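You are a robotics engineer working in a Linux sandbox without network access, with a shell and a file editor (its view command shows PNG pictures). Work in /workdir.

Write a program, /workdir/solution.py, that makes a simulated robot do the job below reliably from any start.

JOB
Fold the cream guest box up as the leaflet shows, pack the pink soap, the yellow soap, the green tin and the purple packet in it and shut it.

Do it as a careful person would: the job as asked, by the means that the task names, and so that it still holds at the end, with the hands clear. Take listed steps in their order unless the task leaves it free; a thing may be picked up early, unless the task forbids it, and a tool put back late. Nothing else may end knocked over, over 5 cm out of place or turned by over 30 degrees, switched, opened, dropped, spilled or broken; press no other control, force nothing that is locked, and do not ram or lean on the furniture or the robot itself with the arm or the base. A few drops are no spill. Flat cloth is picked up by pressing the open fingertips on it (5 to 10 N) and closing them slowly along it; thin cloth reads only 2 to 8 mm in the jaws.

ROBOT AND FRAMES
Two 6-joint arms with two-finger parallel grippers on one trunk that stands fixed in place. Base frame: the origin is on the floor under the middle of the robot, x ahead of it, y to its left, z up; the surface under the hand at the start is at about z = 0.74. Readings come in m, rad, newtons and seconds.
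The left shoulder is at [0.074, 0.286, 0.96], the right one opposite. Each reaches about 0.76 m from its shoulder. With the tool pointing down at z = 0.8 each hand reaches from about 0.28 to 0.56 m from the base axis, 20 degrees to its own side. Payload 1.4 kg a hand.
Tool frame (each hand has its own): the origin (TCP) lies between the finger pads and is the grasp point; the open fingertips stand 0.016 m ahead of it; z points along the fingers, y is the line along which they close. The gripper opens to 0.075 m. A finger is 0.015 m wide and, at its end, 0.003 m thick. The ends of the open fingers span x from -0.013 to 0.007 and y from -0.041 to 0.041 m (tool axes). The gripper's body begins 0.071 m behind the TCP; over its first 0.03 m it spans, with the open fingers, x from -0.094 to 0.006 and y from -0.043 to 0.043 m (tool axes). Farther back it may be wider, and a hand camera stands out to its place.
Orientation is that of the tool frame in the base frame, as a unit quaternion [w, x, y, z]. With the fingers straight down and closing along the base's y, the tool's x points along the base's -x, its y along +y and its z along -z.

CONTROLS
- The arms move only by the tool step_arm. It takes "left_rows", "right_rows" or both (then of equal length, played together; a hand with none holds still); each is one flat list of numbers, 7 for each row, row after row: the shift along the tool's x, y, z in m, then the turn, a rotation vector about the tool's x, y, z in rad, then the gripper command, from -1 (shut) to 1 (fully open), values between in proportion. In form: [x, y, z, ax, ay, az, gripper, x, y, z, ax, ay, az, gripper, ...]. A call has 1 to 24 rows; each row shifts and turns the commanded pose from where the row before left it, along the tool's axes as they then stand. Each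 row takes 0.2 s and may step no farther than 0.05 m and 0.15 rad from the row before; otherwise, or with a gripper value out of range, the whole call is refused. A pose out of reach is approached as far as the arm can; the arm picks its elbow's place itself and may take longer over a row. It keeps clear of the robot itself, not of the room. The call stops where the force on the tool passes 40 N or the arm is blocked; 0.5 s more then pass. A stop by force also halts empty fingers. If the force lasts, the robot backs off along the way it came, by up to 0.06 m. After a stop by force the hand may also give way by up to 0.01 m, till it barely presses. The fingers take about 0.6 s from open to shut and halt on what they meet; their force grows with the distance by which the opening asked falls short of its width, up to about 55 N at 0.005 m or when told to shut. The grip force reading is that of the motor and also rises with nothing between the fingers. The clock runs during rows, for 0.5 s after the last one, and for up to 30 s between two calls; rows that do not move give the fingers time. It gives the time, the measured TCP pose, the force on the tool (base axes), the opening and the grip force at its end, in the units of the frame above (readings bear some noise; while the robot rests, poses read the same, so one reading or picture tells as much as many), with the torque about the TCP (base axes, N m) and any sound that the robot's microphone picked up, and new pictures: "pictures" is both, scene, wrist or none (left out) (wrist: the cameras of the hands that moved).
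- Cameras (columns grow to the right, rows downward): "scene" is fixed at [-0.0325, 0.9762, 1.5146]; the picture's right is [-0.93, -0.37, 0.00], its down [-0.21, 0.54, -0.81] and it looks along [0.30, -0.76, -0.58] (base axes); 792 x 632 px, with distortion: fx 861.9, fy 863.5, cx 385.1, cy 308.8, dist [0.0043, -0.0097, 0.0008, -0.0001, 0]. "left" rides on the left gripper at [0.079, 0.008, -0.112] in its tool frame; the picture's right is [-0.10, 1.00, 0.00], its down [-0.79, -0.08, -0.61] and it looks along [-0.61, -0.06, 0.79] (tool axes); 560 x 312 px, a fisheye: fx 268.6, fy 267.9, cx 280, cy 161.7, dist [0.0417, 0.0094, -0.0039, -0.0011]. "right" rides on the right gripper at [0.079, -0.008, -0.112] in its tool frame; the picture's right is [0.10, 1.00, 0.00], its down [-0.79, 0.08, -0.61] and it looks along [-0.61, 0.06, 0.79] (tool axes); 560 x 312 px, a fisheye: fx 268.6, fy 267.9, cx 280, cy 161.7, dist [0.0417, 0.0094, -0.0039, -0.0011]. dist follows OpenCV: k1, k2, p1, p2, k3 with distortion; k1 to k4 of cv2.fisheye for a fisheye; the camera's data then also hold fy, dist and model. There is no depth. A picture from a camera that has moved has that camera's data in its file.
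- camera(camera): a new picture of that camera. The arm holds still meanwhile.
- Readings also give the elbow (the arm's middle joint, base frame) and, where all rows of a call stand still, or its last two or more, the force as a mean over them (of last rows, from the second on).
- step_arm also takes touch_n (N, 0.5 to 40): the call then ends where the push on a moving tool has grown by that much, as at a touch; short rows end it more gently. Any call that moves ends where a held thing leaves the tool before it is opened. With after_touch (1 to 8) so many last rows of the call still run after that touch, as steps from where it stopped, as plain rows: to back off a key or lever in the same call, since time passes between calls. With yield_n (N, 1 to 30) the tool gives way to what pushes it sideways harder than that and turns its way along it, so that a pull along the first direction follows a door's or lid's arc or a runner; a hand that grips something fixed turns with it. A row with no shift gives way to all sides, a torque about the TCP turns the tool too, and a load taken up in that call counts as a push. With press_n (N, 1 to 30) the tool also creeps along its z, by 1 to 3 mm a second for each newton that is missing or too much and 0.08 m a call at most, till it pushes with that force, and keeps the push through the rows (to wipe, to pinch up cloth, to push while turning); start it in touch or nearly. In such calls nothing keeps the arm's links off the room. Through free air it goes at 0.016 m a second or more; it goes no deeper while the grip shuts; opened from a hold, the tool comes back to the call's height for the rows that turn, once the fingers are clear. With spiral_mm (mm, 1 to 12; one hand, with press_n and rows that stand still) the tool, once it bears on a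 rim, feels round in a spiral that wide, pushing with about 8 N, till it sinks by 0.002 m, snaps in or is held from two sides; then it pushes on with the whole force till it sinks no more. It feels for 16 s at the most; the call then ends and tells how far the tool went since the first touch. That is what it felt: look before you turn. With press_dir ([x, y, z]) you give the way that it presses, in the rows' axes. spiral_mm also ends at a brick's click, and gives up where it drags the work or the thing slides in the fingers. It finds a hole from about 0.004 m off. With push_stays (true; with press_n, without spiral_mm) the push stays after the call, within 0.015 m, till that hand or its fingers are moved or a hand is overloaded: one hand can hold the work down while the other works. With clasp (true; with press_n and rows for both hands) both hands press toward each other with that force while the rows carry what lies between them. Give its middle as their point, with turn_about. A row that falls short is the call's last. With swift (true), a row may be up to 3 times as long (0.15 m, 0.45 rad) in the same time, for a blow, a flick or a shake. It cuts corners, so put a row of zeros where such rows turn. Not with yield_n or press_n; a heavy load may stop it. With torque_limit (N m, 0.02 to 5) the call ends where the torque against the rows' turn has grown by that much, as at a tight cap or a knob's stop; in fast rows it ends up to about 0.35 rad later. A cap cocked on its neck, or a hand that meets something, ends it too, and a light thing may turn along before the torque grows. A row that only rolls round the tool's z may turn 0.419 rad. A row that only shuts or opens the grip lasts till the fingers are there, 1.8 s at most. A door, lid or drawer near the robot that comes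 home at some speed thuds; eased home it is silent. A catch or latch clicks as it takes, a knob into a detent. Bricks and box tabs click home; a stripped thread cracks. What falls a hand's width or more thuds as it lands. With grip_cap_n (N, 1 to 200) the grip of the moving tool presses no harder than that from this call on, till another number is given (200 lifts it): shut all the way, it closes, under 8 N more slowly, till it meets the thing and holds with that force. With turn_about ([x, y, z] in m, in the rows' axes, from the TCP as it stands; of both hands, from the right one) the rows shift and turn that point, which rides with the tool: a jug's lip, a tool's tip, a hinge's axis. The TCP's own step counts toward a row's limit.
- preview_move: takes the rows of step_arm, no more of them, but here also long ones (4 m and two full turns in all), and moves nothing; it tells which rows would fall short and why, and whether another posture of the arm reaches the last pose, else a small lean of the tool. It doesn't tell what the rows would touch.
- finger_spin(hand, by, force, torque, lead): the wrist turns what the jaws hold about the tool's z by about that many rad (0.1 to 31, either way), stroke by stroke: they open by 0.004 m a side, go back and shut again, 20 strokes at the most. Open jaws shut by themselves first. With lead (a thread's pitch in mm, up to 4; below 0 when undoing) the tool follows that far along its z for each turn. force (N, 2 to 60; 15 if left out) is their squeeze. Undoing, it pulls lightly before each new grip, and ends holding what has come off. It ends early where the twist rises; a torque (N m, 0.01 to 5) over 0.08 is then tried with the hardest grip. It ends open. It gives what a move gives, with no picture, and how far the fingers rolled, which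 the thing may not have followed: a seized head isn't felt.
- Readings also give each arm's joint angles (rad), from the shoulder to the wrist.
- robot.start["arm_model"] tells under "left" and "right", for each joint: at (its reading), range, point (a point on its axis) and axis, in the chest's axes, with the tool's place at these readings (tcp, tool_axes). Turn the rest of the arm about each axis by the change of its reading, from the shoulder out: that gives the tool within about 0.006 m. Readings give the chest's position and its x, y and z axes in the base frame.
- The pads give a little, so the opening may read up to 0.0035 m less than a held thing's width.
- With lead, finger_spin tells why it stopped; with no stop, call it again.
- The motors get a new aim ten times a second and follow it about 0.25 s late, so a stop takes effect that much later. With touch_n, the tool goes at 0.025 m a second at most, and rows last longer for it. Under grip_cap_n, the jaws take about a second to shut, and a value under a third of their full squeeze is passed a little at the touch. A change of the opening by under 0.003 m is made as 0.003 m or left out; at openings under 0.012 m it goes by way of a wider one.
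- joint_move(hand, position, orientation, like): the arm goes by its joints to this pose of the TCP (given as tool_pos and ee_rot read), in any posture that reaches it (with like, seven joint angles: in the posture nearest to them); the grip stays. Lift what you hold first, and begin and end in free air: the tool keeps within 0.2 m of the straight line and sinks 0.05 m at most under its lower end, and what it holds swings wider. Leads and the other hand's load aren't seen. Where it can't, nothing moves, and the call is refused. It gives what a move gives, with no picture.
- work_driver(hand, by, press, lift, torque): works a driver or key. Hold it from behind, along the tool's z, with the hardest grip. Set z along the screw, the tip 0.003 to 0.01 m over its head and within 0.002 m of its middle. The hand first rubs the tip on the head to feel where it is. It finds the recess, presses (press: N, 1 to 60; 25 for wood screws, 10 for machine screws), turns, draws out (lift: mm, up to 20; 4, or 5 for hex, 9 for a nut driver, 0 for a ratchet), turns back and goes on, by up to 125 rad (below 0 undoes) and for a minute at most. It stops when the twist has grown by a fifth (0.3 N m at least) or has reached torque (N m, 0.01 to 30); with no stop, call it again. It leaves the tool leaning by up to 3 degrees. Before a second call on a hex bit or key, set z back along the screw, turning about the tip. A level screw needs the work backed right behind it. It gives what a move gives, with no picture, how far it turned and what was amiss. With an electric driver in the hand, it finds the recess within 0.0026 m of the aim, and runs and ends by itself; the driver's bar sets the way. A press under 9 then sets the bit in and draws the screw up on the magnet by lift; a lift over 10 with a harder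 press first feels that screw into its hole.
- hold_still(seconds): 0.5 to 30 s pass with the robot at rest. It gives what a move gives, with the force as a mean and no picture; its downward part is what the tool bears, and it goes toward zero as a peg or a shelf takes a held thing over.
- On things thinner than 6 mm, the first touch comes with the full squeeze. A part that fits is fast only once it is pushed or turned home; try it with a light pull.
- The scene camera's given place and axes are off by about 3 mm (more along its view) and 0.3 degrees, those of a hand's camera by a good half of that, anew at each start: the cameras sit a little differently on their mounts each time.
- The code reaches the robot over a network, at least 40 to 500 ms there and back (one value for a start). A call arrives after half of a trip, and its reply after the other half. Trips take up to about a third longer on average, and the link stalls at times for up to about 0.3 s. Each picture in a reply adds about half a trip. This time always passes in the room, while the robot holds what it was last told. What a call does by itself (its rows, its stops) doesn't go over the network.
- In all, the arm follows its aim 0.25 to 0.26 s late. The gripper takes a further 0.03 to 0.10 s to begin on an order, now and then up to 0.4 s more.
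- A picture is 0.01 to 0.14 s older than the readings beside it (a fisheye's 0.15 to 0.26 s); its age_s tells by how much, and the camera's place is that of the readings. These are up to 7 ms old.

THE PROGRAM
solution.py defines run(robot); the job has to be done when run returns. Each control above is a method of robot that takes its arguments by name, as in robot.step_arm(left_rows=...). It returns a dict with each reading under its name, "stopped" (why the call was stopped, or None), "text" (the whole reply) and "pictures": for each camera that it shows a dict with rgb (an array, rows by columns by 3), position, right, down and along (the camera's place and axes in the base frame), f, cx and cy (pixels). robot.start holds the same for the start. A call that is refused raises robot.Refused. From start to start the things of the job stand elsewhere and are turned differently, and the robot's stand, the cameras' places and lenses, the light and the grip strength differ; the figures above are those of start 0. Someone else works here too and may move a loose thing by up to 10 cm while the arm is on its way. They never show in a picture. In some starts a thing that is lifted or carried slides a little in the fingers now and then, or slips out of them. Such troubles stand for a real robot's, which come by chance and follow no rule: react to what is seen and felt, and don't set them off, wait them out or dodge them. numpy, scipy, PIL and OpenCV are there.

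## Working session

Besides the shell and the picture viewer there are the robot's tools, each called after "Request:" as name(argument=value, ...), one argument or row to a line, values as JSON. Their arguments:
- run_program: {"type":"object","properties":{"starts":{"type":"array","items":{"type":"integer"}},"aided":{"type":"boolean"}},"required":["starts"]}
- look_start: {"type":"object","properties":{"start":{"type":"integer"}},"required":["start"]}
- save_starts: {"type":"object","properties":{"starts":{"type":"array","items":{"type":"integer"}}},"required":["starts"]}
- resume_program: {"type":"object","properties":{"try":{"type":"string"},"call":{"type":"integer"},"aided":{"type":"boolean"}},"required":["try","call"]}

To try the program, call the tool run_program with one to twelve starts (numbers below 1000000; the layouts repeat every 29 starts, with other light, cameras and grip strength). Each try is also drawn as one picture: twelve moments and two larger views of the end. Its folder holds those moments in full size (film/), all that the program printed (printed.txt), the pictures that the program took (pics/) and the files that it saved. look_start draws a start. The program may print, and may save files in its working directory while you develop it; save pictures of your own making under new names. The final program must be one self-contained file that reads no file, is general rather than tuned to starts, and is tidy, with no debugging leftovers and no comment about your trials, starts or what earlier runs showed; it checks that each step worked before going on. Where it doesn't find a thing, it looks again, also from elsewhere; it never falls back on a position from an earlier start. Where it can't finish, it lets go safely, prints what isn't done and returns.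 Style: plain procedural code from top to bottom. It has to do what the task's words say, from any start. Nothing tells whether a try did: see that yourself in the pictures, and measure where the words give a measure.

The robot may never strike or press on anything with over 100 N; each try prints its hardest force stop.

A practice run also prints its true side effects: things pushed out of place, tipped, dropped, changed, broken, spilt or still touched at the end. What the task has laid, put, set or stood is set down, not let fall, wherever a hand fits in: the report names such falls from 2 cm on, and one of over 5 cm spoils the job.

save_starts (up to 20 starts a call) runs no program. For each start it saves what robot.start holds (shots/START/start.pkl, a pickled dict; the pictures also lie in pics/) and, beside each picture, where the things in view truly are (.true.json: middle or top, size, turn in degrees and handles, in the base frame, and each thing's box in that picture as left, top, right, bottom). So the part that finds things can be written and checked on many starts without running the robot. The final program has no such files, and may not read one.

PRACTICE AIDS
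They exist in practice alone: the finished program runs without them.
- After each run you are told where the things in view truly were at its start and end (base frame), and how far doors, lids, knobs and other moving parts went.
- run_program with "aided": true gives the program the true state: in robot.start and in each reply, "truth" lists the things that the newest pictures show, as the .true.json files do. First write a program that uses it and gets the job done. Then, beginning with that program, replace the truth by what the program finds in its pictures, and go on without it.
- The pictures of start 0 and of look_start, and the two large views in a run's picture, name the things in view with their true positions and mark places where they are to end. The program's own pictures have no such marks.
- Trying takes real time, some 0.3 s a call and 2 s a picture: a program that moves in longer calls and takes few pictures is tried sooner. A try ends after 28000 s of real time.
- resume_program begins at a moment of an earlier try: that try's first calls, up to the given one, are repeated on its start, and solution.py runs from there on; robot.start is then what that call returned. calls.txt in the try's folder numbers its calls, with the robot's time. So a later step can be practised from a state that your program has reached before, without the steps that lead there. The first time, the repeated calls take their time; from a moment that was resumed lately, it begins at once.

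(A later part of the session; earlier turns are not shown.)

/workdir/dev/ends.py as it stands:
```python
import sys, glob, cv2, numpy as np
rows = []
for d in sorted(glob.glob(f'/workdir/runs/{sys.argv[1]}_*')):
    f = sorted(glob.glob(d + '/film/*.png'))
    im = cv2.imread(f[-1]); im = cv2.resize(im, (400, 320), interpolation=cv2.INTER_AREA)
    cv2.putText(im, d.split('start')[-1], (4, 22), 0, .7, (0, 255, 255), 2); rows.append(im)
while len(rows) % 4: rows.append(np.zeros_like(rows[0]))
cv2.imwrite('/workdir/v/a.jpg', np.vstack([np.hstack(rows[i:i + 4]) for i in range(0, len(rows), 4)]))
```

Request:
run_program(
  starts=[230,231,232,233,234,235,236,237,238,239,240,241],
)

```text
start 230: the program ran to its end; ended at 1609 s after 762 calls; force stops 0; side effects: none; picture: runs/086_start230/film.png
truly, at the start (base frame, m): cream guest box middle [0.426, 0.121, 0.741], turned -33.0 degrees; pink soap middle [0.355, -0.293, 0.756], turned 27.0 degrees; cream guest box inside top [0.427, 0.123, 0.743], turned -33.0 degrees; yellow soap middle [0.43, -0.256, 0.756], turned 27.0 degrees; green tin middle [0.321, -0.225, 0.755], turned 27.0 degrees; purple packet middle [0.396, -0.188, 0.756], turned 27.0 degrees; cherry wood tray middle [0.376, -0.241, 0.746], turned 27.0 degrees; cream guest box left front ear middle [0.289, 0.107, 0.741], turned to -0.0 degrees (shut 90.0, open 0.0); cream guest box inner wall middle [0.353, 0.011, 0.741], turned to 0.0 degrees (shut 90.0, open 0.0); cream guest box wall top middle [0.366, 0.03, 0.741], turned to -0.0 degrees (shut 90.0, open 0.0); cream guest box front wall middle [0.378, 0.049, 0.741], turned to -0.0 degrees (shut 90.0, open 0.0); cream guest box left side middle [0.337, 0.18, 0.741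], turned to 0.0 degrees (shut 90.0, open 0.0); cream guest box right front ear middle [0.466, -0.01, 0.741], turned to -0.0 degrees (shut 90.0, open 0.0); cream guest box left back ear middle [0.384, 0.251, 0.741], turned to 0.0 degrees (shut 90.0, open 0.0); cream guest box right side middle [0.514, 0.063, 0.741], turned to 0.0 degrees (shut 90.0, open 0.0); cream guest box back wall middle [0.473, 0.193, 0.741], turned to -0.0 degrees (shut 90.0, open 0.0)
truly, at the end (base frame, m): cream guest box middle [0.37, 0.096, 0.741], turned -6.0 degrees; cream guest box inside top [0.37, 0.098, 0.743], turned -6.0 degrees; cherry wood tray middle [0.376, -0.241, 0.746], turned 27.0 degrees; cream guest box wall top middle [0.364, 0.033, 0.78], turned to 94.9 degrees (shut 90.0, open 0.0); cream guest box front wall middle [0.363, 0.03, 0.761], turned to 89.3 degrees (shut 90.0, open 0.0); cream guest box left front ear middle [0.302, 0.039, 0.761], turned to 89.5 degrees (shut 90.0, open 0.0); cream guest box inner wall middle [0.364, 0.037, 0.761], turned to 84.0 degrees (shut 90.0, open 0.0); cream guest box back wall middle [0.377, 0.163, 0.761], turned to 87.0 degrees (shut 90.0, open 0.0); cream guest box left lid wing middle [0.289, 0.11, 0.763], turned to 92.0 degrees (shut 90.0, open 0.0); cream guest box left side middle [0.284, 0.105, 0.761], turned to 90.2 degrees (shut 90.0, open 0.0); cream guest box lid middle [0.371, 0.103, 0.777], turned to 96.1 degrees (shut 90.0, open 0.0); cream guest box right side middle [0.456, 0.087, 0.761], turned to 89.7 degrees (shut 90.0, open 0.0)
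truly, parts that move: cream guest box left front ear turns from 90 (shut) to 0 (open) degrees: -0 at the start, -17.2 to 146.9 on the way, 89.5 at the end; cream guest box inner wall turns from 90 (shut) to 0 (open) degrees: 0 at the start, -0.1 to 109.9 on the way, 84 at the end; cream guest box wall top turns from 90 (shut) to 0 (open) degrees: -0 at the start, -0.1 to 98.2 on the way, 94.9 at the end; cream guest box front wall turns from 90 (shut) to 0 (open) degrees: -0 at the start, -1 to 90 on the way, 89.3 at the end; cream guest box left side turns from 90 (shut) to 0 (open) degrees: 0 at the start, 0 to 143.9 on the way, 90.2 at the end; cream guest box right front ear turns from 90 (shut) to 0 (open) degrees: -0 at the start, -20.8 to 147.2 on the way, 89.5 at the end; cream guest box left back ear turns from 90 (shut) to 0 (open) degrees: 0 at the start, -17.6 to 146.5 on the way, 89.3 at the end; cream guest box right side turns from 90 (shut) to 0 (open) degrees: 0 at the start, 0 to 145.3 on the way, 89.7 at the end
turn_up was stopped: the left side is not between the fingers
the box is folded, packed and shut

start 231: the program ran to its end; ended at 1544 s after 743 calls; force stops 0; side effects: none; picture: runs/086_start231/film.png
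truly, at the start (base frame, m): cream guest box middle [0.433, 0.158, 0.741], turned -20.0 degrees; pink soap middle [0.253, -0.054, 0.756], turned -88.0 degrees; cream guest box inside top [0.434, 0.159, 0.743], turned -20.0 degrees; yellow soap middle [0.256, -0.138, 0.756], turned -88.0 degrees; green tin middle [0.329, -0.051, 0.755], turned -88.0 degrees; purple packet middle [0.332, -0.135, 0.756], turned -88.0 degrees; cream guest box left front ear middle [0.304, 0.111, 0.741], turned to -0.0 degrees (shut 90.0, open 0.0); cream guest box left side middle [0.333, 0.193, 0.741], turned to 0.0 degrees (shut 90.0, open 0.0); cherry wood tray middle [0.292, -0.095, 0.746], turned -88.0 degrees; cream guest box front wall middle [0.404, 0.076, 0.741], turned to -0.0 degrees (shut 90.0, open 0.0); cream guest box wall top middle [0.397, 0.055, 0.741], turned to -0.0 degrees (shut 90.0, open 0.0); cream guest box inner wall middle [0.389, 0.034, 0.741], turned to 0.0 degrees (shut 90.0, open 0.0); cream guest box left back ear middle [0.362, 0.274, 0.741], turned to 0.0 degrees (shut 90.0, open 0.0); cream guest box back wall middle [0.462, 0.239, 0.741], turned to -0.0 degrees (shut 90.0, open 0.0); cream guest box right front ear middle [0.504, 0.04, 0.741], turned to -0.0 degrees (shut 90.0, open 0.0); cream guest box right side middle [0.533, 0.122, 0.741], turned to 0.0 degrees (shut 90.0, open 0.0)
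truly, at the end (base frame, m): cream guest box middle [0.356, 0.111, 0.741], turned -6.0 degrees; cream guest box inside top [0.357, 0.113, 0.743], turned -6.0 degrees; cherry wood tray middle [0.292, -0.095, 0.746], turned -88.0 degrees; cream guest box left back ear middle [0.3, 0.181, 0.761], turned to 89.3 degrees (shut 90.0, open 0.0); cream guest box back wall middle [0.364, 0.178, 0.761], turned to 87.0 degrees (shut 90.0, open 0.0); cream guest box left lid wing middle [0.276, 0.126, 0.763], turned to 92.0 degrees (shut 90.0, open 0.0); cream guest box wall top middle [0.349, 0.048, 0.78], turned to 95.0 degrees (shut 90.0, open 0.0); cream guest box left side middle [0.27, 0.121, 0.761], turned to 90.0 degrees (shut 90.0, open 0.0); cream guest box lid middle [0.357, 0.118, 0.777], turned to 96.1 degrees (shut 90.0, open 0.0); cream guest box front wall middle [0.349, 0.045, 0.761], turned to 89.3 degrees (shut 90.0, open 0.0); cream guest box left front ear middle [0.287, 0.055, 0.761], turned to 89.5 degrees (shut 90.0, open 0.0); cream guest box inner wall middle [0.35, 0.052, 0.761], turned to 83.9 degrees (shut 90.0, open 0.0); cream guest box right side middle [0.442, 0.102, 0.761], turned to 89.8 degrees (shut 90.0, open 0.0); damp guest towel middle [0.402, -0.622, 0.775], its own corners [[0.493, -0.591, 0.763], [0.394, -0.536, 0.763], [0.244, -0.714, 0.763], [0.499, -0.728, 0.764]], 49% lying open; muddy handkerchief middle [0.047, -0.582, 0.761], its own corners [[0.167, -0.502, 0.761], [-0.026, -0.462, 0.761], [-0.067, -0.657, 0.761], [0.126, -0.697, 0.761]], 100% lying open
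truly, parts that move: cream guest box left front ear turns from 90 (shut) to 0 (open) degrees: -0 at the start, -9.4 to 146.7 on the way, 89.5 at the end; cream guest box left side turns from 90 (shut) to 0 (open) degrees: 0 at the start, 0 to 140.6 on the way, 90 at the end; cream guest box front wall turns from 90 (shut) to 0 (open) degrees: -0 at the start, -1.8 to 90.7 on the way, 89.3 at the end; cream guest box wall top turns from 90 (shut) to 0 (open) degrees: -0 at the start, -0.4 to 98.5 on the way, 95 at the end; cream guest box inner wall turns from 90 (shut) to 0 (open) degrees: 0 at the start, -0.7 to 102.3 on the way, 83.9 at the end; cream guest box left back ear turns from 90 (shut) to 0 (open) degrees: 0 at the start, -9.7 to 146 on the way, 89.3 at the end; cream guest box back wall turns from 90 (shut) to 0 (open) degrees: -0 at the start, -0.2 to 90.7 on the way, 87 at the end; cream guest box right front ear turns from 90 (shut) to 0 (open) degrees: -0 at the start, -21.9 to 146.8 on the way, 89.5 at the end
the box is folded, packed and shut

start 232: the program ran to its end; ended at 1746 s after 840 calls; force stops 0; side effects: none; picture: runs/086_start232/film.png
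truly, at the start (base frame, m): cream guest box middle [0.377, 0.099, 0.741], turned -10.0 degrees; pink soap middle [0.31, -0.202, 0.756], turned -114.0 degrees; cream guest box inside top [0.377, 0.101, 0.743], turned -10.0 degrees; yellow soap middle [0.277, -0.279, 0.756], turned -114.0 degrees; green tin middle [0.38, -0.232, 0.755], turned -114.0 degrees; purple packet middle [0.346, -0.309, 0.756], turned -114.0 degrees; cream guest box left front ear middle [0.257, 0.032, 0.741], turned to -0.0 degrees (shut 90.0, open 0.0); cream guest box left side middle [0.272, 0.118, 0.741], turned to 0.0 degrees (shut 90.0, open 0.0); cream guest box front wall middle [0.362, 0.014, 0.741], turned to -0.0 degrees (shut 90.0, open 0.0); cream guest box wall top middle [0.358, -0.008, 0.741], turned to -0.0 degrees (shut 90.0, open 0.0); cream guest box inner wall middle [0.354, -0.03, 0.741], turned to 0.0 degrees (shut 90.0, open 0.0); cherry wood tray middle [0.328, -0.256, 0.746], turned -114.0 degrees; cream guest box left back ear middle [0.287, 0.202, 0.741], turned to 0.0 degrees (shut 90.0, open 0.0); cream guest box back wall middle [0.392, 0.184, 0.741], turned to -0.0 degrees (shut 90.0, open 0.0); cream guest box right front ear middle [0.466, -0.005, 0.741], turned to -0.0 degrees (shut 90.0, open 0.0); cream guest box right side middle [0.481, 0.081, 0.741], turned to 0.0 degrees (shut 90.0, open 0.0)
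truly, at the end (base frame, m): cream guest box middle [0.371, 0.079, 0.741], turned -2.0 degrees; cream guest box inside top [0.371, 0.081, 0.743], turned -2.0 degrees; cherry wood tray middle [0.329, -0.256, 0.746], turned -114.0 degrees; cream guest box wall top middle [0.368, 0.015, 0.78], turned to 95.0 degrees (shut 90.0, open 0.0); cream guest box left front ear middle [0.306, 0.018, 0.761], turned to 89.5 degrees (shut 90.0, open 0.0); cream guest box front wall middle [0.368, 0.012, 0.761], turned to 89.3 degrees (shut 90.0, open 0.0); cream guest box inner wall middle [0.368, 0.019, 0.761], turned to 84.0 degrees (shut 90.0, open 0.0); cream guest box left back ear middle [0.309, 0.145, 0.761], turned to 89.3 degrees (shut 90.0, open 0.0); cream guest box back wall middle [0.373, 0.146, 0.761], turned to 87.0 degrees (shut 90.0, open 0.0); cream guest box left side middle [0.284, 0.082, 0.761], turned to 90.1 degrees (shut 90.0, open 0.0); cream guest box left lid wing middle [0.289, 0.087, 0.763], turned to 89.3 degrees (shut 90.0, open 0.0); cream guest box lid middle [0.371, 0.086, 0.777], turned to 96.1 degrees (shut 90.0, open 0.0); cream guest box right side middle [0.457, 0.076, 0.761], turned to 89.7 degrees (shut 90.0, open 0.0)
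truly, parts that move: cream guest box left front ear turns from 90 (shut) to 0 (open) degrees: -0 at the start, -10.3 to 146.7 on the way, 89.5 at the end; cream guest box left side turns from 90 (shut) to 0 (open) degrees: 0 at the start, 0 to 141.1 on the way, 90.1 at the end; cream guest box front wall turns from 90 (shut) to 0 (open) degrees: -0 at the start, -1.1 to 91 on the way, 89.3 at the end; cream guest box wall top turns from 90 (shut) to 0 (open) degrees: -0 at the start, -0.2 to 98.7 on the way, 95 at the end; cream guest box inner wall turns from 90 (shut) to 0 (open) degrees: 0 at the start, -4 to 110.3 on the way, 84 at the end; cream guest box left back ear turns from 90 (shut) to 0 (open) degrees: 0 at the start, -10.7 to 146 on the way, 89.3 at the end; cream guest box back wall turns from 90 (shut) to 0 (open) degrees: -0 at the start, -0.2 to 90.7 on the way, 87 at the end; cream guest box right front ear turns from 90 (shut) to 0 (open) degrees: -0 at the start, -19.2 to 146.7 on the way, 89.5 at the end
turn_up was stopped: the left side is not between the fingers
turn_up was stopped: the right side is not between the fingers
pack_thing is begun again: the box cannot be made out
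pack was stopped: the box has been moved
the box is folded, packed and shut

start 233: the program ran to its end; ended at 1458 s after 716 calls; force stops 0; side effects: none; picture: runs/086_start233/film.png
truly, at the start (base frame, m): cream guest box middle [0.446, 0.125, 0.741], turned 13.0 degrees; pink soap middle [0.408, -0.189, 0.756], turned -116.0 degrees; cream guest box inside top [0.446, 0.127, 0.743], turned 13.0 degrees; yellow soap middle [0.37, -0.264, 0.756], turned -116.0 degrees; green tin middle [0.476, -0.223, 0.755], turned -116.0 degrees; purple packet middle [0.438, -0.298, 0.756], turned -116.0 degrees; cream guest box left side middle [0.343, 0.101, 0.741], turned to 0.0 degrees (shut 90.0, open 0.0); cherry wood tray middle [0.423, -0.243, 0.746], turned -116.0 degrees; cream guest box left front ear middle [0.363, 0.016, 0.741], turned to -0.0 degrees (shut 90.0, open 0.0); cream guest box left back ear middle [0.324, 0.185, 0.741], turned to 0.0 degrees (shut 90.0, open 0.0); cream guest box front wall middle [0.465, 0.041, 0.741], turned to -0.0 degrees (shut 90.0, open 0.0); cream guest box back wall middle [0.426, 0.209, 0.741], turned to -0.0 degrees (shut 90.0, open 0.0); cream guest box wall top middle [0.471, 0.019, 0.741], turned to -0.0 degrees (shut 90.0, open 0.0); cream guest box left lid wing middle [0.314, 0.269, 0.741], turned to 0.0 degrees (shut 90.0, open 0.0); cream guest box inner wall middle [0.476, -0.003, 0.741], turned to 0.0 degrees (shut 90.0, open 0.0); cream guest box lid middle [0.408, 0.288, 0.741], turned to 0.0 degrees (shut 90.0, open 0.0)
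truly, at the end (base frame, m): cream guest box middle [0.369, 0.085, 0.741], turned -10.0 degrees; cream guest box inside top [0.37, 0.087, 0.743], turned -10.0 degrees; cherry wood tray middle [0.423, -0.243, 0.746], turned -116.0 degrees; cream guest box wall top middle [0.359, 0.023, 0.78], turned to 94.9 degrees (shut 90.0, open 0.0); cream guest box left back ear middle [0.317, 0.159, 0.761], turned to 89.3 degrees (shut 90.0, open 0.0); cream guest box front wall middle [0.358, 0.019, 0.761], turned to 89.3 degrees (shut 90.0, open 0.0); cream guest box left front ear middle [0.297, 0.033, 0.761], turned to 89.5 degrees (shut 90.0, open 0.0); cream guest box inner wall middle [0.359, 0.026, 0.761], turned to 84.0 degrees (shut 90.0, open 0.0); cream guest box back wall middle [0.381, 0.152, 0.761], turned to 87.0 degrees (shut 90.0, open 0.0); cream guest box left lid wing middle [0.29, 0.104, 0.763], turned to 92.1 degrees (shut 90.0, open 0.0); cream guest box left side middle [0.284, 0.1, 0.761], turned to 90.0 degrees (shut 90.0, open 0.0); cream guest box lid middle [0.371, 0.092, 0.777], turned to 96.1 degrees (shut 90.0, open 0.0); cream guest box right side middle [0.455, 0.071, 0.761], turned to 90.2 degrees (shut 90.0, open 0.0)
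truly, parts that move: cream guest box left side turns from 90 (shut) to 0 (open) degrees: 0 at the start, 0 to 142.7 on the way, 90 at the end; cream guest box left front ear turns from 90 (shut) to 0 (open) degrees: -0 at the start, -13.7 to 146.8 on the way, 89.5 at the end; cream guest box left back ear turns from 90 (shut) to 0 (open) degrees: 0 at the start, -14 to 146.6 on the way, 89.3 at the end; cream guest box front wall turns from 90 (shut) to 0 (open) degrees: -0 at the start, -1.2 to 89.9 on the way, 89.3 at the end; cream guest box back wall turns from 90 (shut) to 0 (open) degrees: -0 at the start, -0.3 to 90.7 on the way, 87 at the end; cream guest box wall top turns from 90 (shut) to 0 (open) degrees: -0 at the start, -0.3 to 98.1 on the way, 94.9 at the end; cream guest box left lid wing turns from 90 (shut) to 0 (open) degrees: 0 at the start, 0 to 155.3 on the way, 92.1 at the end; cream guest box inner wall turns from 90 (shut) to 0 (open) degrees: 0 at the start, -0.2 to 109.7 on the way, 84 at the end
the box is folded, packed and shut

start 234: the program ran to its end; ended at 1607 s after 839 calls; force stops 1, the hardest at 40 N; side effects: none; picture: runs/086_start234/film.png
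truly, at the start (base frame, m): cream guest box middle [0.524, 0.194, 0.741], turned -13.0 degrees; pink soap middle [0.401, -0.181, 0.756], turned -3.0 degrees; cream guest box inside top [0.525, 0.196, 0.743], turned -13.0 degrees; yellow soap middle [0.485, -0.185, 0.756], turned -3.0 degrees; green tin middle [0.404, -0.105, 0.755], turned -3.0 degrees; purple packet middle [0.488, -0.109, 0.756], turned -3.0 degrees; muddy handkerchief middle [0.148, -0.582, 0.761], its own corners [[0.267, -0.502, 0.761], [0.074, -0.462, 0.761], [0.033, -0.657, 0.761], [0.226, -0.696, 0.761]], 100% lying open; cream guest box left front ear middle [0.402, 0.132, 0.741], turned to -0.0 degrees (shut 90.0, open 0.0); cream guest box left side middle [0.421, 0.217, 0.741], turned to 0.0 degrees (shut 90.0, open 0.0); cream guest box inner wall middle [0.496, 0.065, 0.741], turned to 0.0 degrees (shut 90.0, open 0.0); cream guest box wall top middle [0.501, 0.087, 0.741], turned to -0.0 degrees (shut 90.0, open 0.0); cream guest box front wall middle [0.506, 0.11, 0.741], turned to -0.0 degrees (shut 90.0, open 0.0); damp guest towel middle [0.502, -0.621, 0.775], its own corners [[0.594, -0.591, 0.763], [0.494, -0.536, 0.763], [0.344, -0.714, 0.763], [0.599, -0.728, 0.764]], 49% lying open; cherry wood tray middle [0.445, -0.145, 0.746], turned -3.0 degrees; cream guest box left back ear middle [0.44, 0.3, 0.741], turned to 0.0 degrees (shut 90.0, open 0.0); cream guest box right front ear middle [0.609, 0.086, 0.741], turned to -0.0 degrees (shut 90.0, open 0.0)
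truly, at the end (base frame, m): cream guest box middle [0.388, 0.079, 0.741], turned -8.0 degrees; cream guest box inside top [0.388, 0.08, 0.743], turned -8.0 degrees; cherry wood tray middle [0.445, -0.145, 0.746], turned -3.0 degrees; cream guest box wall top middle [0.379, 0.016, 0.78], turned to 95.0 degrees (shut 90.0, open 0.0); cream guest box front wall middle [0.379, 0.012, 0.761], turned to 89.3 degrees (shut 90.0, open 0.0); cream guest box left front ear middle [0.317, 0.024, 0.761], turned to 89.5 degrees (shut 90.0, open 0.0); cream guest box inner wall middle [0.38, 0.019, 0.761], turned to 84.0 degrees (shut 90.0, open 0.0); cream guest box back wall middle [0.397, 0.146, 0.761], turned to 87.0 degrees (shut 90.0, open 0.0); cream guest box left lid wing middle [0.308, 0.095, 0.763], turned to 92.0 degrees (shut 90.0, open 0.0); cream guest box left side middle [0.302, 0.09, 0.761], turned to 90.0 degrees (shut 90.0, open 0.0); cream guest box lid middle [0.389, 0.086, 0.777], turned to 96.1 degrees (shut 90.0, open 0.0); muddy handkerchief middle [0.148, -0.582, 0.761], its own corners [[0.267, -0.502, 0.761], [0.074, -0.462, 0.761], [0.033, -0.657, 0.761], [0.226, -0.696, 0.761]], 100% lying open; cream guest box right side middle [0.474, 0.067, 0.761], turned to 89.7 degrees (shut 90.0, open 0.0); cream guest box right lid wing middle [0.469, 0.073, 0.763], turned to 91.2 degrees (shut 90.0, open 0.0); damp guest towel middle [0.502, -0.621, 0.775], its own corners [[0.594, -0.591, 0.763], [0.494, -0.536, 0.763], [0.344, -0.714, 0.763], [0.599, -0.728, 0.764]], 49% lying open
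truly, parts that move: cream guest box left front ear turns from 90 (shut) to 0 (open) degrees: -0 at the start, -27.8 to 146.5 on the way, 89.5 at the end; cream guest box left side turns from 90 (shut) to 0 (open) degrees: 0 at the start, 0 to 148.1 on the way, 90 at the end; cream guest box inner wall turns from 90 (shut) to 0 (open) degrees: 0 at the start, -4.3 to 110.9 on the way, 84 at the end; cream guest box wall top turns from 90 (shut) to 0 (open) degrees: -0 at the start, -0.1 to 98.2 on the way, 95 at the end; cream guest box front wall turns from 90 (shut) to 0 (open) degrees: -0 at the start, -2 to 90.6 on the way, 89.3 at the end; cream guest box left back ear turns from 90 (shut) to 0 (open) degrees: 0 at the start, -27.8 to 146.8 on the way, 89.3 at the end; cream guest box right front ear turns from 90 (shut) to 0 (open) degrees: -0 at the start, -27.8 to 146.4 on the way, 89.5 at the end; cream guest box left lid wing turns from 90 (shut) to 0 (open) degrees: 0 at the start, -1.4 to 155.3 on the way, 92 at the end
turn_up was stopped: the left side is not between the fingers
turn_up was stopped: stopped in row 5 (left hand): the force on the tool passed its limit at 40 N (the readings are from after the stop)
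turn_up was stopped: the right side is not between the fingers
pack was stopped: the yellow soap has been moved
the box is folded, packed and shut

start 235: the program ran to its end; ended at 1334 s after 711 calls; force stops 0; side effects: none; picture: runs/086_start235/film.png
truly, at the start (base frame, m): cream guest box middle [0.477, 0.217, 0.741], turned 34.0 degrees; pink soap middle [0.35, -0.181, 0.756], turned -13.0 degrees; cream guest box inside top [0.476, 0.218, 0.743], turned 34.0 degrees; yellow soap middle [0.432, -0.199, 0.756], turned -13.0 degrees; green tin middle [0.366, -0.107, 0.755], turned -13.0 degrees; purple packet middle [0.448, -0.125, 0.756], turned -13.0 degrees; cherry wood tray middle [0.399, -0.153, 0.746], turned -13.0 degrees; cream guest box left side middle [0.39, 0.157, 0.741], turned to 0.0 degrees (shut 90.0, open 0.0); cream guest box left back ear middle [0.342, 0.228, 0.741], turned to 0.0 degrees (shut 90.0, open 0.0); cream guest box left front ear middle [0.439, 0.085, 0.741], turned to -0.0 degrees (shut 90.0, open 0.0); cream guest box left lid wing middle [0.302, 0.303, 0.741], turned to 0.0 degrees (shut 90.0, open 0.0); cream guest box front wall middle [0.526, 0.146, 0.741], turned to -0.0 degrees (shut 90.0, open 0.0); cream guest box back wall middle [0.429, 0.288, 0.741], turned to -0.0 degrees (shut 90.0, open 0.0); cream guest box wall top middle [0.539, 0.127, 0.741], turned to -0.0 degrees (shut 90.0, open 0.0); cream guest box inner wall middle [0.551, 0.108, 0.741], turned to 0.0 degrees (shut 90.0, open 0.0); cream guest box lid middle [0.383, 0.355, 0.741], turned to -0.0 degrees (shut 90.0, open 0.0)
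truly, at the end (base frame, m): cream guest box middle [0.385, 0.083, 0.741], turned -8.0 degrees; cream guest box inside top [0.386, 0.084, 0.743], turned -8.0 degrees; cherry wood tray middle [0.399, -0.153, 0.746], turned -13.0 degrees; cream guest box wall top middle [0.377, 0.02, 0.78], turned to 94.9 degrees (shut 90.0, open 0.0); cream guest box front wall middle [0.376, 0.016, 0.761], turned to 89.3 degrees (shut 90.0, open 0.0); cream guest box left front ear middle [0.315, 0.029, 0.761], turned to 89.5 degrees (shut 90.0, open 0.0); cream guest box inner wall middle [0.377, 0.023, 0.761], turned to 84.0 degrees (shut 90.0, open 0.0); cream guest box back wall middle [0.395, 0.15, 0.761], turned to 87.0 degrees (shut 90.0, open 0.0); cream guest box left lid wing middle [0.305, 0.099, 0.763], turned to 91.9 degrees (shut 90.0, open 0.0); cream guest box left side middle [0.3, 0.095, 0.761], turned to 89.9 degrees (shut 90.0, open 0.0); cream guest box lid middle [0.386, 0.09, 0.777], turned to 96.1 degrees (shut 90.0, open 0.0); muddy handkerchief middle [0.147, -0.582, 0.761], its own corners [[0.267, -0.502, 0.761], [0.074, -0.462, 0.761], [0.033, -0.657, 0.761], [0.226, -0.697, 0.761]], 100% lying open; cream guest box right side middle [0.471, 0.071, 0.761], turned to 89.7 degrees (shut 90.0, open 0.0); damp guest towel middle [0.502, -0.622, 0.775], its own corners [[0.593, -0.591, 0.763], [0.494, -0.536, 0.763], [0.344, -0.714, 0.763], [0.599, -0.728, 0.764]], 49% lying open
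truly, parts that move: cream guest box left side turns from 90 (shut) to 0 (open) degrees: 0 at the start, 0 to 142.3 on the way, 89.9 at the end; cream guest box left back ear turns from 90 (shut) to 0 (open) degrees: 0 at the start, -13.3 to 146.1 on the way, 89.3 at the end; cream guest box left front ear turns from 90 (shut) to 0 (open) degrees: -0 at the start, -13 to 147.1 on the way, 89.5 at the end; cream guest box left lid wing turns from 90 (shut) to 0 (open) degrees: 0 at the start, 0 to 155.2 on the way, 91.9 at the end; cream guest box front wall turns from 90 (shut) to 0 (open) degrees: -0 at the start, -2.7 to 89.9 on the way, 89.3 at the end; cream guest box back wall turns from 90 (shut) to 0 (open) degrees: -0 at the start, -0.2 to 90.7 on the way, 87 at the end; cream guest box wall top turns from 90 (shut) to 0 (open) degrees: -0 at the start, -0.3 to 98.4 on the way, 94.9 at the end; cream guest box inner wall turns from 90 (shut) to 0 (open) degrees: 0 at the start, -0.6 to 109.8 on the way, 84 at the end
the box is folded, packed and shut

start 236: the program ran to its end; ended at 1407 s after 750 calls; force stops 1, the hardest at 40 N; side effects: none; picture: runs/086_start236/film.png
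truly, at the start (base frame, m): cream guest box middle [0.478, 0.199, 0.741], turned -18.0 degrees; pink soap middle [0.398, -0.18, 0.756], turned 12.0 degrees; cream guest box inside top [0.479, 0.201, 0.743], turned -18.0 degrees; yellow soap middle [0.48, -0.163, 0.756], turned 12.0 degrees; green tin middle [0.383, -0.105, 0.755], turned 12.0 degrees; purple packet middle [0.465, -0.088, 0.756], turned 12.0 degrees; cherry wood tray middle [0.432, -0.134, 0.746], turned 12.0 degrees; cream guest box left front ear middle [0.351, 0.148, 0.741], turned to -0.0 degrees (shut 90.0, open 0.0); cream guest box left side middle [0.377, 0.232, 0.741], turned to 0.0 degrees (shut 90.0, open 0.0); cream guest box wall top middle [0.445, 0.095, 0.741], turned to -0.0 degrees (shut 90.0, open 0.0); cream guest box inner wall middle [0.438, 0.074, 0.741], turned to 0.0 degrees (shut 90.0, open 0.0); cream guest box front wall middle [0.452, 0.117, 0.741], turned to -0.0 degrees (shut 90.0, open 0.0); cream guest box left back ear middle [0.404, 0.313, 0.741], turned to 0.0 degrees (shut 90.0, open 0.0); cream guest box back wall middle [0.505, 0.281, 0.741], turned to -0.0 degrees (shut 90.0, open 0.0); cream guest box right front ear middle [0.552, 0.083, 0.741], turned to -0.0 degrees (shut 90.0, open 0.0); cream guest box right side middle [0.58, 0.166, 0.741], turned to 0.0 degrees (shut 90.0, open 0.0)
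truly, at the end (base frame, m): cream guest box middle [0.388, 0.088, 0.741], turned -7.0 degrees; cream guest box inside top [0.388, 0.09, 0.743], turned -7.0 degrees; cherry wood tray middle [0.432, -0.134, 0.746], turned 12.0 degrees; cream guest box wall top middle [0.38, 0.025, 0.78], turned to 95.0 degrees (shut 90.0, open 0.0); cream guest box front wall middle [0.38, 0.022, 0.761], turned to 89.3 degrees (shut 90.0, open 0.0); cream guest box left front ear middle [0.318, 0.033, 0.761], turned to 89.5 degrees (shut 90.0, open 0.0); cream guest box inner wall middle [0.38, 0.029, 0.761], turned to 84.0 degrees (shut 90.0, open 0.0); cream guest box back wall middle [0.396, 0.155, 0.761], turned to 87.0 degrees (shut 90.0, open 0.0); cream guest box left lid wing middle [0.307, 0.103, 0.763], turned to 91.7 degrees (shut 90.0, open 0.0); cream guest box left side middle [0.302, 0.099, 0.761], turned to 89.9 degrees (shut 90.0, open 0.0); cream guest box lid middle [0.388, 0.095, 0.777], turned to 96.1 degrees (shut 90.0, open 0.0); cream guest box right side middle [0.474, 0.078, 0.761], turned to 89.7 degrees (shut 90.0, open 0.0); muddy handkerchief middle [0.147, -0.582, 0.761], its own corners [[0.267, -0.502, 0.761], [0.074, -0.462, 0.761], [0.033, -0.657, 0.761], [0.226, -0.697, 0.761]], 100% lying open
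truly, parts that move: cream guest box left front ear turns from 90 (shut) to 0 (open) degrees: -0 at the start, -13.3 to 146.6 on the way, 89.5 at the end; cream guest box left side turns from 90 (shut) to 0 (open) degrees: 0 at the start, 0 to 142.5 on the way, 89.9 at the end; cream guest box wall top turns from 90 (shut) to 0 (open) degrees: -0 at the start, -0.1 to 98.1 on the way, 95 at the end; cream guest box inner wall turns from 90 (shut) to 0 (open) degrees: 0 at the start, -1.3 to 109.8 on the way, 84 at the end; cream guest box front wall turns from 90 (shut) to 0 (open) degrees: -0 at the start, -2.3 to 89.9 on the way, 89.3 at the end; cream guest box left back ear turns from 90 (shut) to 0 (open) degrees: 0 at the start, -13.6 to 146.8 on the way, 89.3 at the end; cream guest box back wall turns from 90 (shut) to 0 (open) degrees: -0 at the start, -0.2 to 90.7 on the way, 87 at the end; cream guest box right front ear turns from 90 (shut) to 0 (open) degrees: -0 at the start, -26.1 to 146.9 on the way, 89.5 at the end
lock_front was stopped: stopped in row 2 (right hand): the force on the tool passed its limit at 40 N (the readings are from after the stop)
the box is folded, packed and shut

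start 237: the program ran to its end; ended at 1361 s after 756 calls; force stops 0; side effects: none; picture: runs/086_start237/film.png
truly, at the start (base frame, m): cream guest box middle [0.485, 0.198, 0.741], turned -7.0 degrees; pink soap middle [0.438, -0.264, 0.756], turned 48.0 degrees; cream guest box inside top [0.485, 0.199, 0.743], turned -7.0 degrees; yellow soap middle [0.494, -0.202, 0.756], turned 48.0 degrees; green tin middle [0.381, -0.213, 0.755], turned 48.0 degrees; purple packet middle [0.438, -0.151, 0.756], turned 48.0 degrees; cream guest box left front ear middle [0.368, 0.124, 0.741], turned to -0.0 degrees (shut 90.0, open 0.0); cherry wood tray middle [0.438, -0.208, 0.746], turned 48.0 degrees; cream guest box inner wall middle [0.468, 0.067, 0.741], turned to 0.0 degrees (shut 90.0, open 0.0); cream guest box left side middle [0.379, 0.211, 0.741], turned to 0.0 degrees (shut 90.0, open 0.0); cream guest box wall top middle [0.471, 0.089, 0.741], turned to -0.0 degrees (shut 90.0, open 0.0); cream guest box front wall middle [0.474, 0.112, 0.741], turned to -0.0 degrees (shut 90.0, open 0.0); cream guest box left back ear middle [0.39, 0.296, 0.741], turned to 0.0 degrees (shut 90.0, open 0.0); cream guest box right front ear middle [0.579, 0.098, 0.741], turned to -0.0 degrees (shut 90.0, open 0.0); cream guest box back wall middle [0.495, 0.283, 0.741], turned to -0.0 degrees (shut 90.0, open 0.0); cream guest box right side middle [0.59, 0.184, 0.741], turned to 0.0 degrees (shut 90.0, open 0.0)
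truly, at the end (base frame, m): cream guest box middle [0.39, 0.092, 0.741], turned -5.0 degrees; cream guest box inside top [0.39, 0.094, 0.743], turned -5.0 degrees; cherry wood tray middle [0.438, -0.208, 0.746], turned 48.0 degrees; cream guest box wall top middle [0.385, 0.029, 0.78], turned to 95.0 degrees (shut 90.0, open 0.0); cream guest box left front ear middle [0.323, 0.034, 0.761], turned to 89.5 degrees (shut 90.0, open 0.0); cream guest box front wall middle [0.384, 0.025, 0.761], turned to 89.3 degrees (shut 90.0, open 0.0); cream guest box back wall middle [0.396, 0.159, 0.761], turned to 87.0 degrees (shut 90.0, open 0.0); cream guest box inner wall middle [0.385, 0.033, 0.761], turned to 84.0 degrees (shut 90.0, open 0.0); cream guest box left lid wing middle [0.31, 0.105, 0.763], turned to 92.7 degrees (shut 90.0, open 0.0); cream guest box left side middle [0.304, 0.1, 0.761], turned to 90.1 degrees (shut 90.0, open 0.0); cream guest box lid middle [0.391, 0.099, 0.777], turned to 96.1 degrees (shut 90.0, open 0.0); muddy handkerchief middle [0.147, -0.582, 0.761], its own corners [[0.267, -0.502, 0.761], [0.074, -0.462, 0.761], [0.033, -0.657, 0.761], [0.226, -0.697, 0.761]], 100% lying open; cream guest box right side middle [0.477, 0.084, 0.761], turned to 89.7 degrees (shut 90.0, open 0.0); damp guest towel middle [0.502, -0.622, 0.775], its own corners [[0.593, -0.591, 0.763], [0.494, -0.536, 0.763], [0.344, -0.714, 0.763], [0.599, -0.728, 0.764]], 49% lying open
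truly, parts that move: cream guest box left front ear turns from 90 (shut) to 0 (open) degrees: -0 at the start, -23.6 to 146.7 on the way, 89.5 at the end; cream guest box inner wall turns from 90 (shut) to 0 (open) degrees: 0 at the start, -0.2 to 105.8 on the way, 84 at the end; cream guest box left side turns from 90 (shut) to 0 (open) degrees: 0 at the start, 0 to 146.3 on the way, 90.1 at the end; cream guest box wall top turns from 90 (shut) to 0 (open) degrees: -0 at the start, -0.1 to 97.3 on the way, 95 at the end; cream guest box front wall turns from 90 (shut) to 0 (open) degrees: -0 at the start, -1.6 to 89.8 on the way, 89.3 at the end; cream guest box left back ear turns from 90 (shut) to 0 (open) degrees: 0 at the start, -24.1 to 146.7 on the way, 89.3 at the end; cream guest box right front ear turns from 90 (shut) to 0 (open) degrees: -0 at the start, -27.8 to 146.5 on the way, 89.5 at the end; cream guest box back wall turns from 90 (shut) to 0 (open) degrees: -0 at the start, -0.2 to 90.7 on the way, 87 at the end
pack was stopped: the yellow soap is not between the fingers
the box is folded, packed and shut

start 238: the program ran to its end; ended at 1253 s after 712 calls; force stops 0; side effects: none; picture: runs/086_start238/film.png
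truly, at the start (base frame, m): cream guest box middle [0.41, 0.105, 0.741], turned 7.0 degrees; pink soap middle [0.299, -0.165, 0.756], turned -81.0 degrees; cream guest box inside top [0.409, 0.107, 0.743], turned 7.0 degrees; yellow soap middle [0.313, -0.248, 0.756], turned -81.0 degrees; green tin middle [0.374, -0.153, 0.755], turned -81.0 degrees; purple packet middle [0.388, -0.236, 0.756], turned -81.0 degrees; cream guest box left front ear middle [0.315, 0.006, 0.741], turned to -0.0 degrees (shut 90.0, open 0.0); cream guest box left side middle [0.304, 0.093, 0.741], turned to 0.0 degrees (shut 90.0, open 0.0); cherry wood tray middle [0.343, -0.2, 0.746], turned -81.0 degrees; cream guest box left back ear middle [0.294, 0.178, 0.741], turned to 0.0 degrees (shut 90.0, open 0.0); cream guest box front wall middle [0.42, 0.02, 0.741], turned to -0.0 degrees (shut 90.0, open 0.0); cream guest box wall top middle [0.422, -0.003, 0.741], turned to -0.0 degrees (shut 90.0, open 0.0); cream guest box inner wall middle [0.425, -0.025, 0.741], turned to 0.0 degrees (shut 90.0, open 0.0); cream guest box back wall middle [0.399, 0.191, 0.741], turned to -0.0 degrees (shut 90.0, open 0.0); cream guest box left lid wing middle [0.294, 0.262, 0.741], turned to 0.0 degrees (shut 90.0, open 0.0); cream guest box right front ear middle [0.525, 0.031, 0.741], turned to -0.0 degrees (shut 90.0, open 0.0)
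truly, at the end (base frame, m): cream guest box middle [0.378, 0.067, 0.741], turned -9.0 degrees; cream guest box inside top [0.379, 0.069, 0.743], turned -9.0 degrees; cherry wood tray middle [0.343, -0.2, 0.746], turned -81.0 degrees; cream guest box wall top middle [0.369, 0.005, 0.78], turned to 95.0 degrees (shut 90.0, open 0.0); cream guest box left back ear middle [0.324, 0.14, 0.761], turned to 89.3 degrees (shut 90.0, open 0.0); cream guest box front wall middle [0.368, 0.001, 0.761], turned to 89.3 degrees (shut 90.0, open 0.0); cream guest box left front ear middle [0.307, 0.014, 0.761], turned to 89.5 degrees (shut 90.0, open 0.0); cream guest box inner wall middle [0.369, 0.008, 0.761], turned to 83.9 degrees (shut 90.0, open 0.0); cream guest box back wall middle [0.388, 0.134, 0.761], turned to 87.0 degrees (shut 90.0, open 0.0); cream guest box left lid wing middle [0.298, 0.085, 0.763], turned to 92.0 degrees (shut 90.0, open 0.0); cream guest box left side middle [0.293, 0.08, 0.761], turned to 89.9 degrees (shut 90.0, open 0.0); cream guest box lid middle [0.379, 0.074, 0.777], turned to 96.1 degrees (shut 90.0, open 0.0); cream guest box right side middle [0.464, 0.055, 0.761], turned to 89.7 degrees (shut 90.0, open 0.0); damp guest towel middle [0.402, -0.672, 0.775], its own corners [[0.493, -0.641, 0.763], [0.394, -0.586, 0.763], [0.244, -0.764, 0.763], [0.499, -0.778, 0.764]], 49% lying open
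truly, parts that move: cream guest box left front ear turns from 90 (shut) to 0 (open) degrees: -0 at the start, -12.7 to 147.2 on the way, 89.5 at the end; cream guest box left side turns from 90 (shut) to 0 (open) degrees: 0 at the start, 0 to 142.2 on the way, 89.9 at the end; cream guest box left back ear turns from 90 (shut) to 0 (open) degrees: 0 at the start, -13 to 146.3 on the way, 89.3 at the end; cream guest box front wall turns from 90 (shut) to 0 (open) degrees: -0 at the start, -3.4 to 90.4 on the way, 89.3 at the end; cream guest box wall top turns from 90 (shut) to 0 (open) degrees: -0 at the start, -0.2 to 97.5 on the way, 95 at the end; cream guest box inner wall turns from 90 (shut) to 0 (open) degrees: 0 at the start, -4.1 to 107 on the way, 83.9 at the end; cream guest box back wall turns from 90 (shut) to 0 (open) degrees: -0 at the start, -0.2 to 90.7 on the way, 87 at the end; cream guest box left lid wing turns from 90 (shut) to 0 (open) degrees: 0 at the start, 0 to 155.1 on the way, 92 at the end
the box is folded, packed and shut

start 239: the program ran to its end; ended at 1435 s after 719 calls; force stops 0; side effects: none; picture: runs/086_start239/film.png
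truly, at the start (base frame, m): cream guest box middle [0.403, 0.089, 0.741], turned 25.0 degrees; pink soap middle [0.398, -0.178, 0.756], turned -123.0 degrees; cream guest box inside top [0.403, 0.091, 0.743], turned 25.0 degrees; yellow soap middle [0.352, -0.249, 0.756], turned -123.0 degrees; green tin middle [0.462, -0.219, 0.755], turned -123.0 degrees; purple packet middle [0.416, -0.29, 0.756], turned -123.0 degrees; cream guest box left side middle [0.307, 0.045, 0.741], turned to 0.0 degrees (shut 90.0, open 0.0); cream guest box left back ear middle [0.272, 0.123, 0.741], turned to 0.0 degrees (shut 90.0, open 0.0); cream guest box left front ear middle [0.344, -0.034, 0.741], turned to -0.0 degrees (shut 90.0, open 0.0); cherry wood tray middle [0.407, -0.234, 0.746], turned -123.0 degrees; cream guest box back wall middle [0.368, 0.168, 0.741], turned to -0.0 degrees (shut 90.0, open 0.0); cream guest box left lid wing middle [0.245, 0.203, 0.741], turned to 0.0 degrees (shut 90.0, open 0.0); cream guest box front wall middle [0.439, 0.011, 0.741], turned to -0.0 degrees (shut 90.0, open 0.0); cream guest box wall top middle [0.449, -0.01, 0.741], turned to -0.0 degrees (shut 90.0, open 0.0); cream guest box inner wall middle [0.458, -0.03, 0.741], turned to 0.0 degrees (shut 90.0, open 0.0); cream guest box lid middle [0.334, 0.241, 0.741], turned to 0.0 degrees (shut 90.0, open 0.0)
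truly, at the end (base frame, m): cream guest box middle [0.372, 0.076, 0.741], turned -10.0 degrees; cream guest box inside top [0.372, 0.077, 0.743], turned -10.0 degrees; cherry wood tray middle [0.407, -0.234, 0.746], turned -123.0 degrees; cream guest box left back ear middle [0.32, 0.149, 0.761], turned to 89.3 degrees (shut 90.0, open 0.0); cream guest box wall top middle [0.361, 0.013, 0.78], turned to 95.0 degrees (shut 90.0, open 0.0); cream guest box front wall middle [0.361, 0.01, 0.761], turned to 89.3 degrees (shut 90.0, open 0.0); cream guest box inner wall middle [0.362, 0.017, 0.761], turned to 84.0 degrees (shut 90.0, open 0.0); cream guest box left front ear middle [0.3, 0.024, 0.761], turned to 89.5 degrees (shut 90.0, open 0.0); cream guest box back wall middle [0.384, 0.142, 0.761], turned to 87.0 degrees (shut 90.0, open 0.0); cream guest box left lid wing middle [0.293, 0.095, 0.763], turned to 91.9 degrees (shut 90.0, open 0.0); cream guest box left side middle [0.287, 0.091, 0.761], turned to 90.0 degrees (shut 90.0, open 0.0); cream guest box lid middle [0.373, 0.083, 0.777], turned to 96.1 degrees (shut 90.0, open 0.0); cream guest box right side middle [0.457, 0.061, 0.761], turned to 89.8 degrees (shut 90.0, open 0.0)
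truly, parts that move: cream guest box left side turns from 90 (shut) to 0 (open) degrees: 0 at the start, 0 to 140.6 on the way, 90 at the end; cream guest box left back ear turns from 90 (shut) to 0 (open) degrees: 0 at the start, -9.5 to 146.4 on the way, 89.3 at the end; cream guest box left front ear turns from 90 (shut) to 0 (open) degrees: -0 at the start, -9.2 to 146.5 on the way, 89.5 at the end; cream guest box back wall turns from 90 (shut) to 0 (open) degrees: -0 at the start, -0.2 to 90.7 on the way, 87 at the end; cream guest box left lid wing turns from 90 (shut) to 0 (open) degrees: 0 at the start, 0 to 154.9 on the way, 91.9 at the end; cream guest box front wall turns from 90 (shut) to 0 (open) degrees: -0 at the start, -2 to 90.6 on the way, 89.3 at the end; cream guest box wall top turns from 90 (shut) to 0 (open) degrees: -0 at the start, -0.2 to 98.3 on the way, 95 at the end; cream guest box inner wall turns from 90 (shut) to 0 (open) degrees: 0 at the start, -4.9 to 109.2 on the way, 84 at the end
turn_up was stopped: the right side is not between the fingers
the box is folded, packed and shut

start 240: the program ran to its end; ended at 1458 s after 741 calls; force stops 1, the hardest at 40 N; side effects: none; picture: runs/086_start240/film.png
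truly, at the start (base frame, m): cream guest box middle [0.444, 0.159, 0.741], turned -32.0 degrees; pink soap middle [0.426, -0.166, 0.756], turned 71.0 degrees; cream guest box inside top [0.444, 0.161, 0.743], turned -32.0 degrees; yellow soap middle [0.453, -0.087, 0.756], turned 71.0 degrees; green tin middle [0.354, -0.142, 0.755], turned 71.0 degrees; purple packet middle [0.381, -0.062, 0.756], turned 71.0 degrees; cream guest box left front ear middle [0.308, 0.14, 0.741], turned to -0.0 degrees (shut 90.0, open 0.0); cream guest box left side middle [0.353, 0.215, 0.741], turned to 0.0 degrees (shut 90.0, open 0.0); muddy handkerchief middle [0.097, -0.582, 0.761], its own corners [[0.217, -0.502, 0.761], [0.024, -0.462, 0.761], [-0.017, -0.657, 0.761], [0.176, -0.697, 0.761]], 100% lying open; cream guest box front wall middle [0.399, 0.086, 0.741], turned to -0.0 degrees (shut 90.0, open 0.0); cream guest box wall top middle [0.387, 0.066, 0.741], turned to -0.0 degrees (shut 90.0, open 0.0); cream guest box inner wall middle [0.375, 0.047, 0.741], turned to 0.0 degrees (shut 90.0, open 0.0); damp guest towel middle [0.452, -0.622, 0.775], its own corners [[0.543, -0.591, 0.763], [0.444, -0.536, 0.763], [0.294, -0.714, 0.763], [0.549, -0.728, 0.764]], 49% lying open; cream guest box left back ear middle [0.398, 0.288, 0.741], turned to 0.0 degrees (shut 90.0, open 0.0); cream guest box back wall middle [0.489, 0.233, 0.741], turned to -0.0 degrees (shut 90.0, open 0.0); cream guest box right front ear middle [0.488, 0.03, 0.741], turned to -0.0 degrees (shut 90.0, open 0.0)
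truly, at the end (base frame, m): cream guest box middle [0.379, 0.114, 0.741], turned -6.0 degrees; cream guest box inside top [0.379, 0.115, 0.743], turned -6.0 degrees; cherry wood tray middle [0.404, -0.114, 0.746], turned 71.0 degrees; cream guest box left back ear middle [0.322, 0.183, 0.761], turned to 89.3 degrees (shut 90.0, open 0.0); cream guest box back wall middle [0.386, 0.181, 0.761], turned to 87.0 degrees (shut 90.0, open 0.0); cream guest box wall top middle [0.372, 0.05, 0.78], turned to 95.0 degrees (shut 90.0, open 0.0); cream guest box front wall middle [0.372, 0.047, 0.761], turned to 89.3 degrees (shut 90.0, open 0.0); cream guest box left lid wing middle [0.298, 0.127, 0.763], turned to 91.7 degrees (shut 90.0, open 0.0); cream guest box left front ear middle [0.31, 0.057, 0.761], turned to 89.5 degrees (shut 90.0, open 0.0); cream guest box left side middle [0.293, 0.123, 0.761], turned to 89.9 degrees (shut 90.0, open 0.0); cream guest box inner wall middle [0.373, 0.054, 0.761], turned to 84.0 degrees (shut 90.0, open 0.0); cream guest box lid middle [0.38, 0.121, 0.777], turned to 96.1 degrees (shut 90.0, open 0.0); cream guest box right side middle [0.465, 0.105, 0.761], turned to 89.7 degrees (shut 90.0, open 0.0); damp guest towel middle [0.452, -0.622, 0.775], its own corners [[0.543, -0.591, 0.763], [0.444, -0.536, 0.763], [0.294, -0.714, 0.763], [0.549, -0.728, 0.764]], 49% lying open; muddy handkerchief middle [0.097, -0.582, 0.761], its own corners [[0.217, -0.502, 0.761], [0.024, -0.462, 0.761], [-0.017, -0.657, 0.761], [0.176, -0.697, 0.761]], 100% lying open
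truly, parts that move: cream guest box left front ear turns from 90 (shut) to 0 (open) degrees: -0 at the start, -12.6 to 146.6 on the way, 89.5 at the end; cream guest box left side turns from 90 (shut) to 0 (open) degrees: 0 at the start, 0 to 142.2 on the way, 89.9 at the end; cream guest box front wall turns from 90 (shut) to 0 (open) degrees: -0 at the start, -2.4 to 89.8 on the way, 89.3 at the end; cream guest box wall top turns from 90 (shut) to 0 (open) degrees: -0 at the start, -0.3 to 98.2 on the way, 95 at the end; cream guest box inner wall turns from 90 (shut) to 0 (open) degrees: 0 at the start, -1 to 107.5 on the way, 84 at the end; cream guest box left back ear turns from 90 (shut) to 0 (open) degrees: 0 at the start, -13 to 146.6 on the way, 89.3 at the end; cream guest box back wall turns from 90 (shut) to 0 (open) degrees: -0 at the start, -0.2 to 90.7 on the way, 87 at the end; cream guest box right front ear turns from 90 (shut) to 0 (open) degrees: -0 at the start, -27.8 to 146.8 on the way, 89.5 at the end
turn_up was stopped: stopped in row 4 (left hand): the force on the tool passed its limit at 40 N (the readings are from after the stop)
the box is folded, packed and shut

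start 241: the program ran to its end; ended at 1294 s after 722 calls; force stops 0; side effects: none; picture: runs/086_start241/film.png
truly, at the start (base frame, m): cream guest box middle [0.519, 0.1, 0.741], turned 77.0 degrees; pink soap middle [0.52, -0.294, 0.756], turned 78.0 degrees; cream guest box inside top [0.517, 0.1, 0.743], turned 77.0 degrees; yellow soap middle [0.537, -0.212, 0.756], turned 78.0 degrees; green tin middle [0.446, -0.279, 0.755], turned 78.0 degrees; purple packet middle [0.463, -0.196, 0.756], turned 78.0 degrees; cream guest box left lid wing middle [0.332, 0.044, 0.741], turned to 0.0 degrees (shut 90.0, open 0.0); cream guest box lid flap middle [0.281, 0.154, 0.741], turned to 0.0 degrees (shut 90.0, open 0.0); cream guest box lid middle [0.356, 0.137, 0.741], turned to 0.0 degrees (shut 90.0, open 0.0); cream guest box left back ear middle [0.412, 0.016, 0.741], turned to 0.0 degrees (shut 90.0, open 0.0); cream guest box back wall middle [0.435, 0.119, 0.741], turned to -0.0 degrees (shut 90.0, open 0.0); cherry wood tray middle [0.491, -0.245, 0.746], turned 78.0 degrees; cream guest box right lid wing middle [0.375, 0.232, 0.741], turned to 0.0 degrees (shut 90.0, open 0.0); cream guest box right back ear middle [0.459, 0.222, 0.741], turned to 0.0 degrees (shut 90.0, open 0.0); cream guest box left side middle [0.495, -0.004, 0.741], turned to 0.0 degrees (shut 90.0, open 0.0); cream guest box right side middle [0.543, 0.203, 0.741], turned to 0.0 degrees (shut 90.0, open 0.0)
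truly, at the end (base frame, m): cream guest box middle [0.384, 0.091, 0.741], turned -6.0 degrees; cream guest box inside top [0.384, 0.093, 0.743], turned -6.0 degrees; cherry wood tray middle [0.491, -0.245, 0.746], turned 78.0 degrees; cream guest box wall top middle [0.377, 0.028, 0.78], turned to 95.0 degrees (shut 90.0, open 0.0); cream guest box front wall middle [0.376, 0.025, 0.761], turned to 89.3 degrees (shut 90.0, open 0.0); cream guest box left front ear middle [0.315, 0.035, 0.761], turned to 89.5 degrees (shut 90.0, open 0.0); cream guest box inner wall middle [0.377, 0.032, 0.761], turned to 84.0 degrees (shut 90.0, open 0.0); cream guest box back wall middle [0.392, 0.158, 0.761], turned to 87.0 degrees (shut 90.0, open 0.0); cream guest box left lid wing middle [0.303, 0.106, 0.763], turned to 92.0 degrees (shut 90.0, open 0.0); cream guest box left side middle [0.298, 0.101, 0.761], turned to 90.0 degrees (shut 90.0, open 0.0); cream guest box lid middle [0.385, 0.098, 0.777], turned to 96.1 degrees (shut 90.0, open 0.0); cream guest box right side middle [0.47, 0.081, 0.761], turned to 89.7 degrees (shut 90.0, open 0.0); muddy handkerchief middle [0.147, -0.632, 0.761], its own corners [[0.267, -0.552, 0.761], [0.074, -0.512, 0.761], [0.033, -0.707, 0.761], [0.226, -0.747, 0.761]], 100% lying open
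truly, parts that move: cream guest box left lid wing turns from 90 (shut) to 0 (open) degrees: 0 at the start, 0 to 155.3 on the way, 92 at the end; cream guest box lid flap turns from 90 (shut) to 0 (open) degrees: 0 at the start, -17.6 to 97.8 on the way, 83.2 at the end; cream guest box lid turns from 90 (shut) to 0 (open) degrees: 0 at the start, 0 to 96.1 on the way, 96.1 at the end; cream guest box left back ear turns from 90 (shut) to 0 (open) degrees: 0 at the start, -7.1 to 145.4 on the way, 89.3 at the end; cream guest box back wall turns from 90 (shut) to 0 (open) degrees: -0 at the start, -0.2 to 90.7 on the way, 87 at the end; cream guest box right lid wing turns from 90 (shut) to 0 (open) degrees: 0 at the start, 0 to 155.1 on the way, 92.8 at the end; cream guest box right back ear turns from 90 (shut) to 0 (open) degrees: 0 at the start, -26.9 to 146.3 on the way, 90 at the end; cream guest box left side turns from 90 (shut) to 0 (open) degrees: 0 at the start, 0 to 139.4 on the way, 90 at the end
the box is folded, packed and shut
```

```bash
cd /workdir && cp solution.py dev/banked_086.py && python3 dev/ends.py 086
```

```text
(no output)
```

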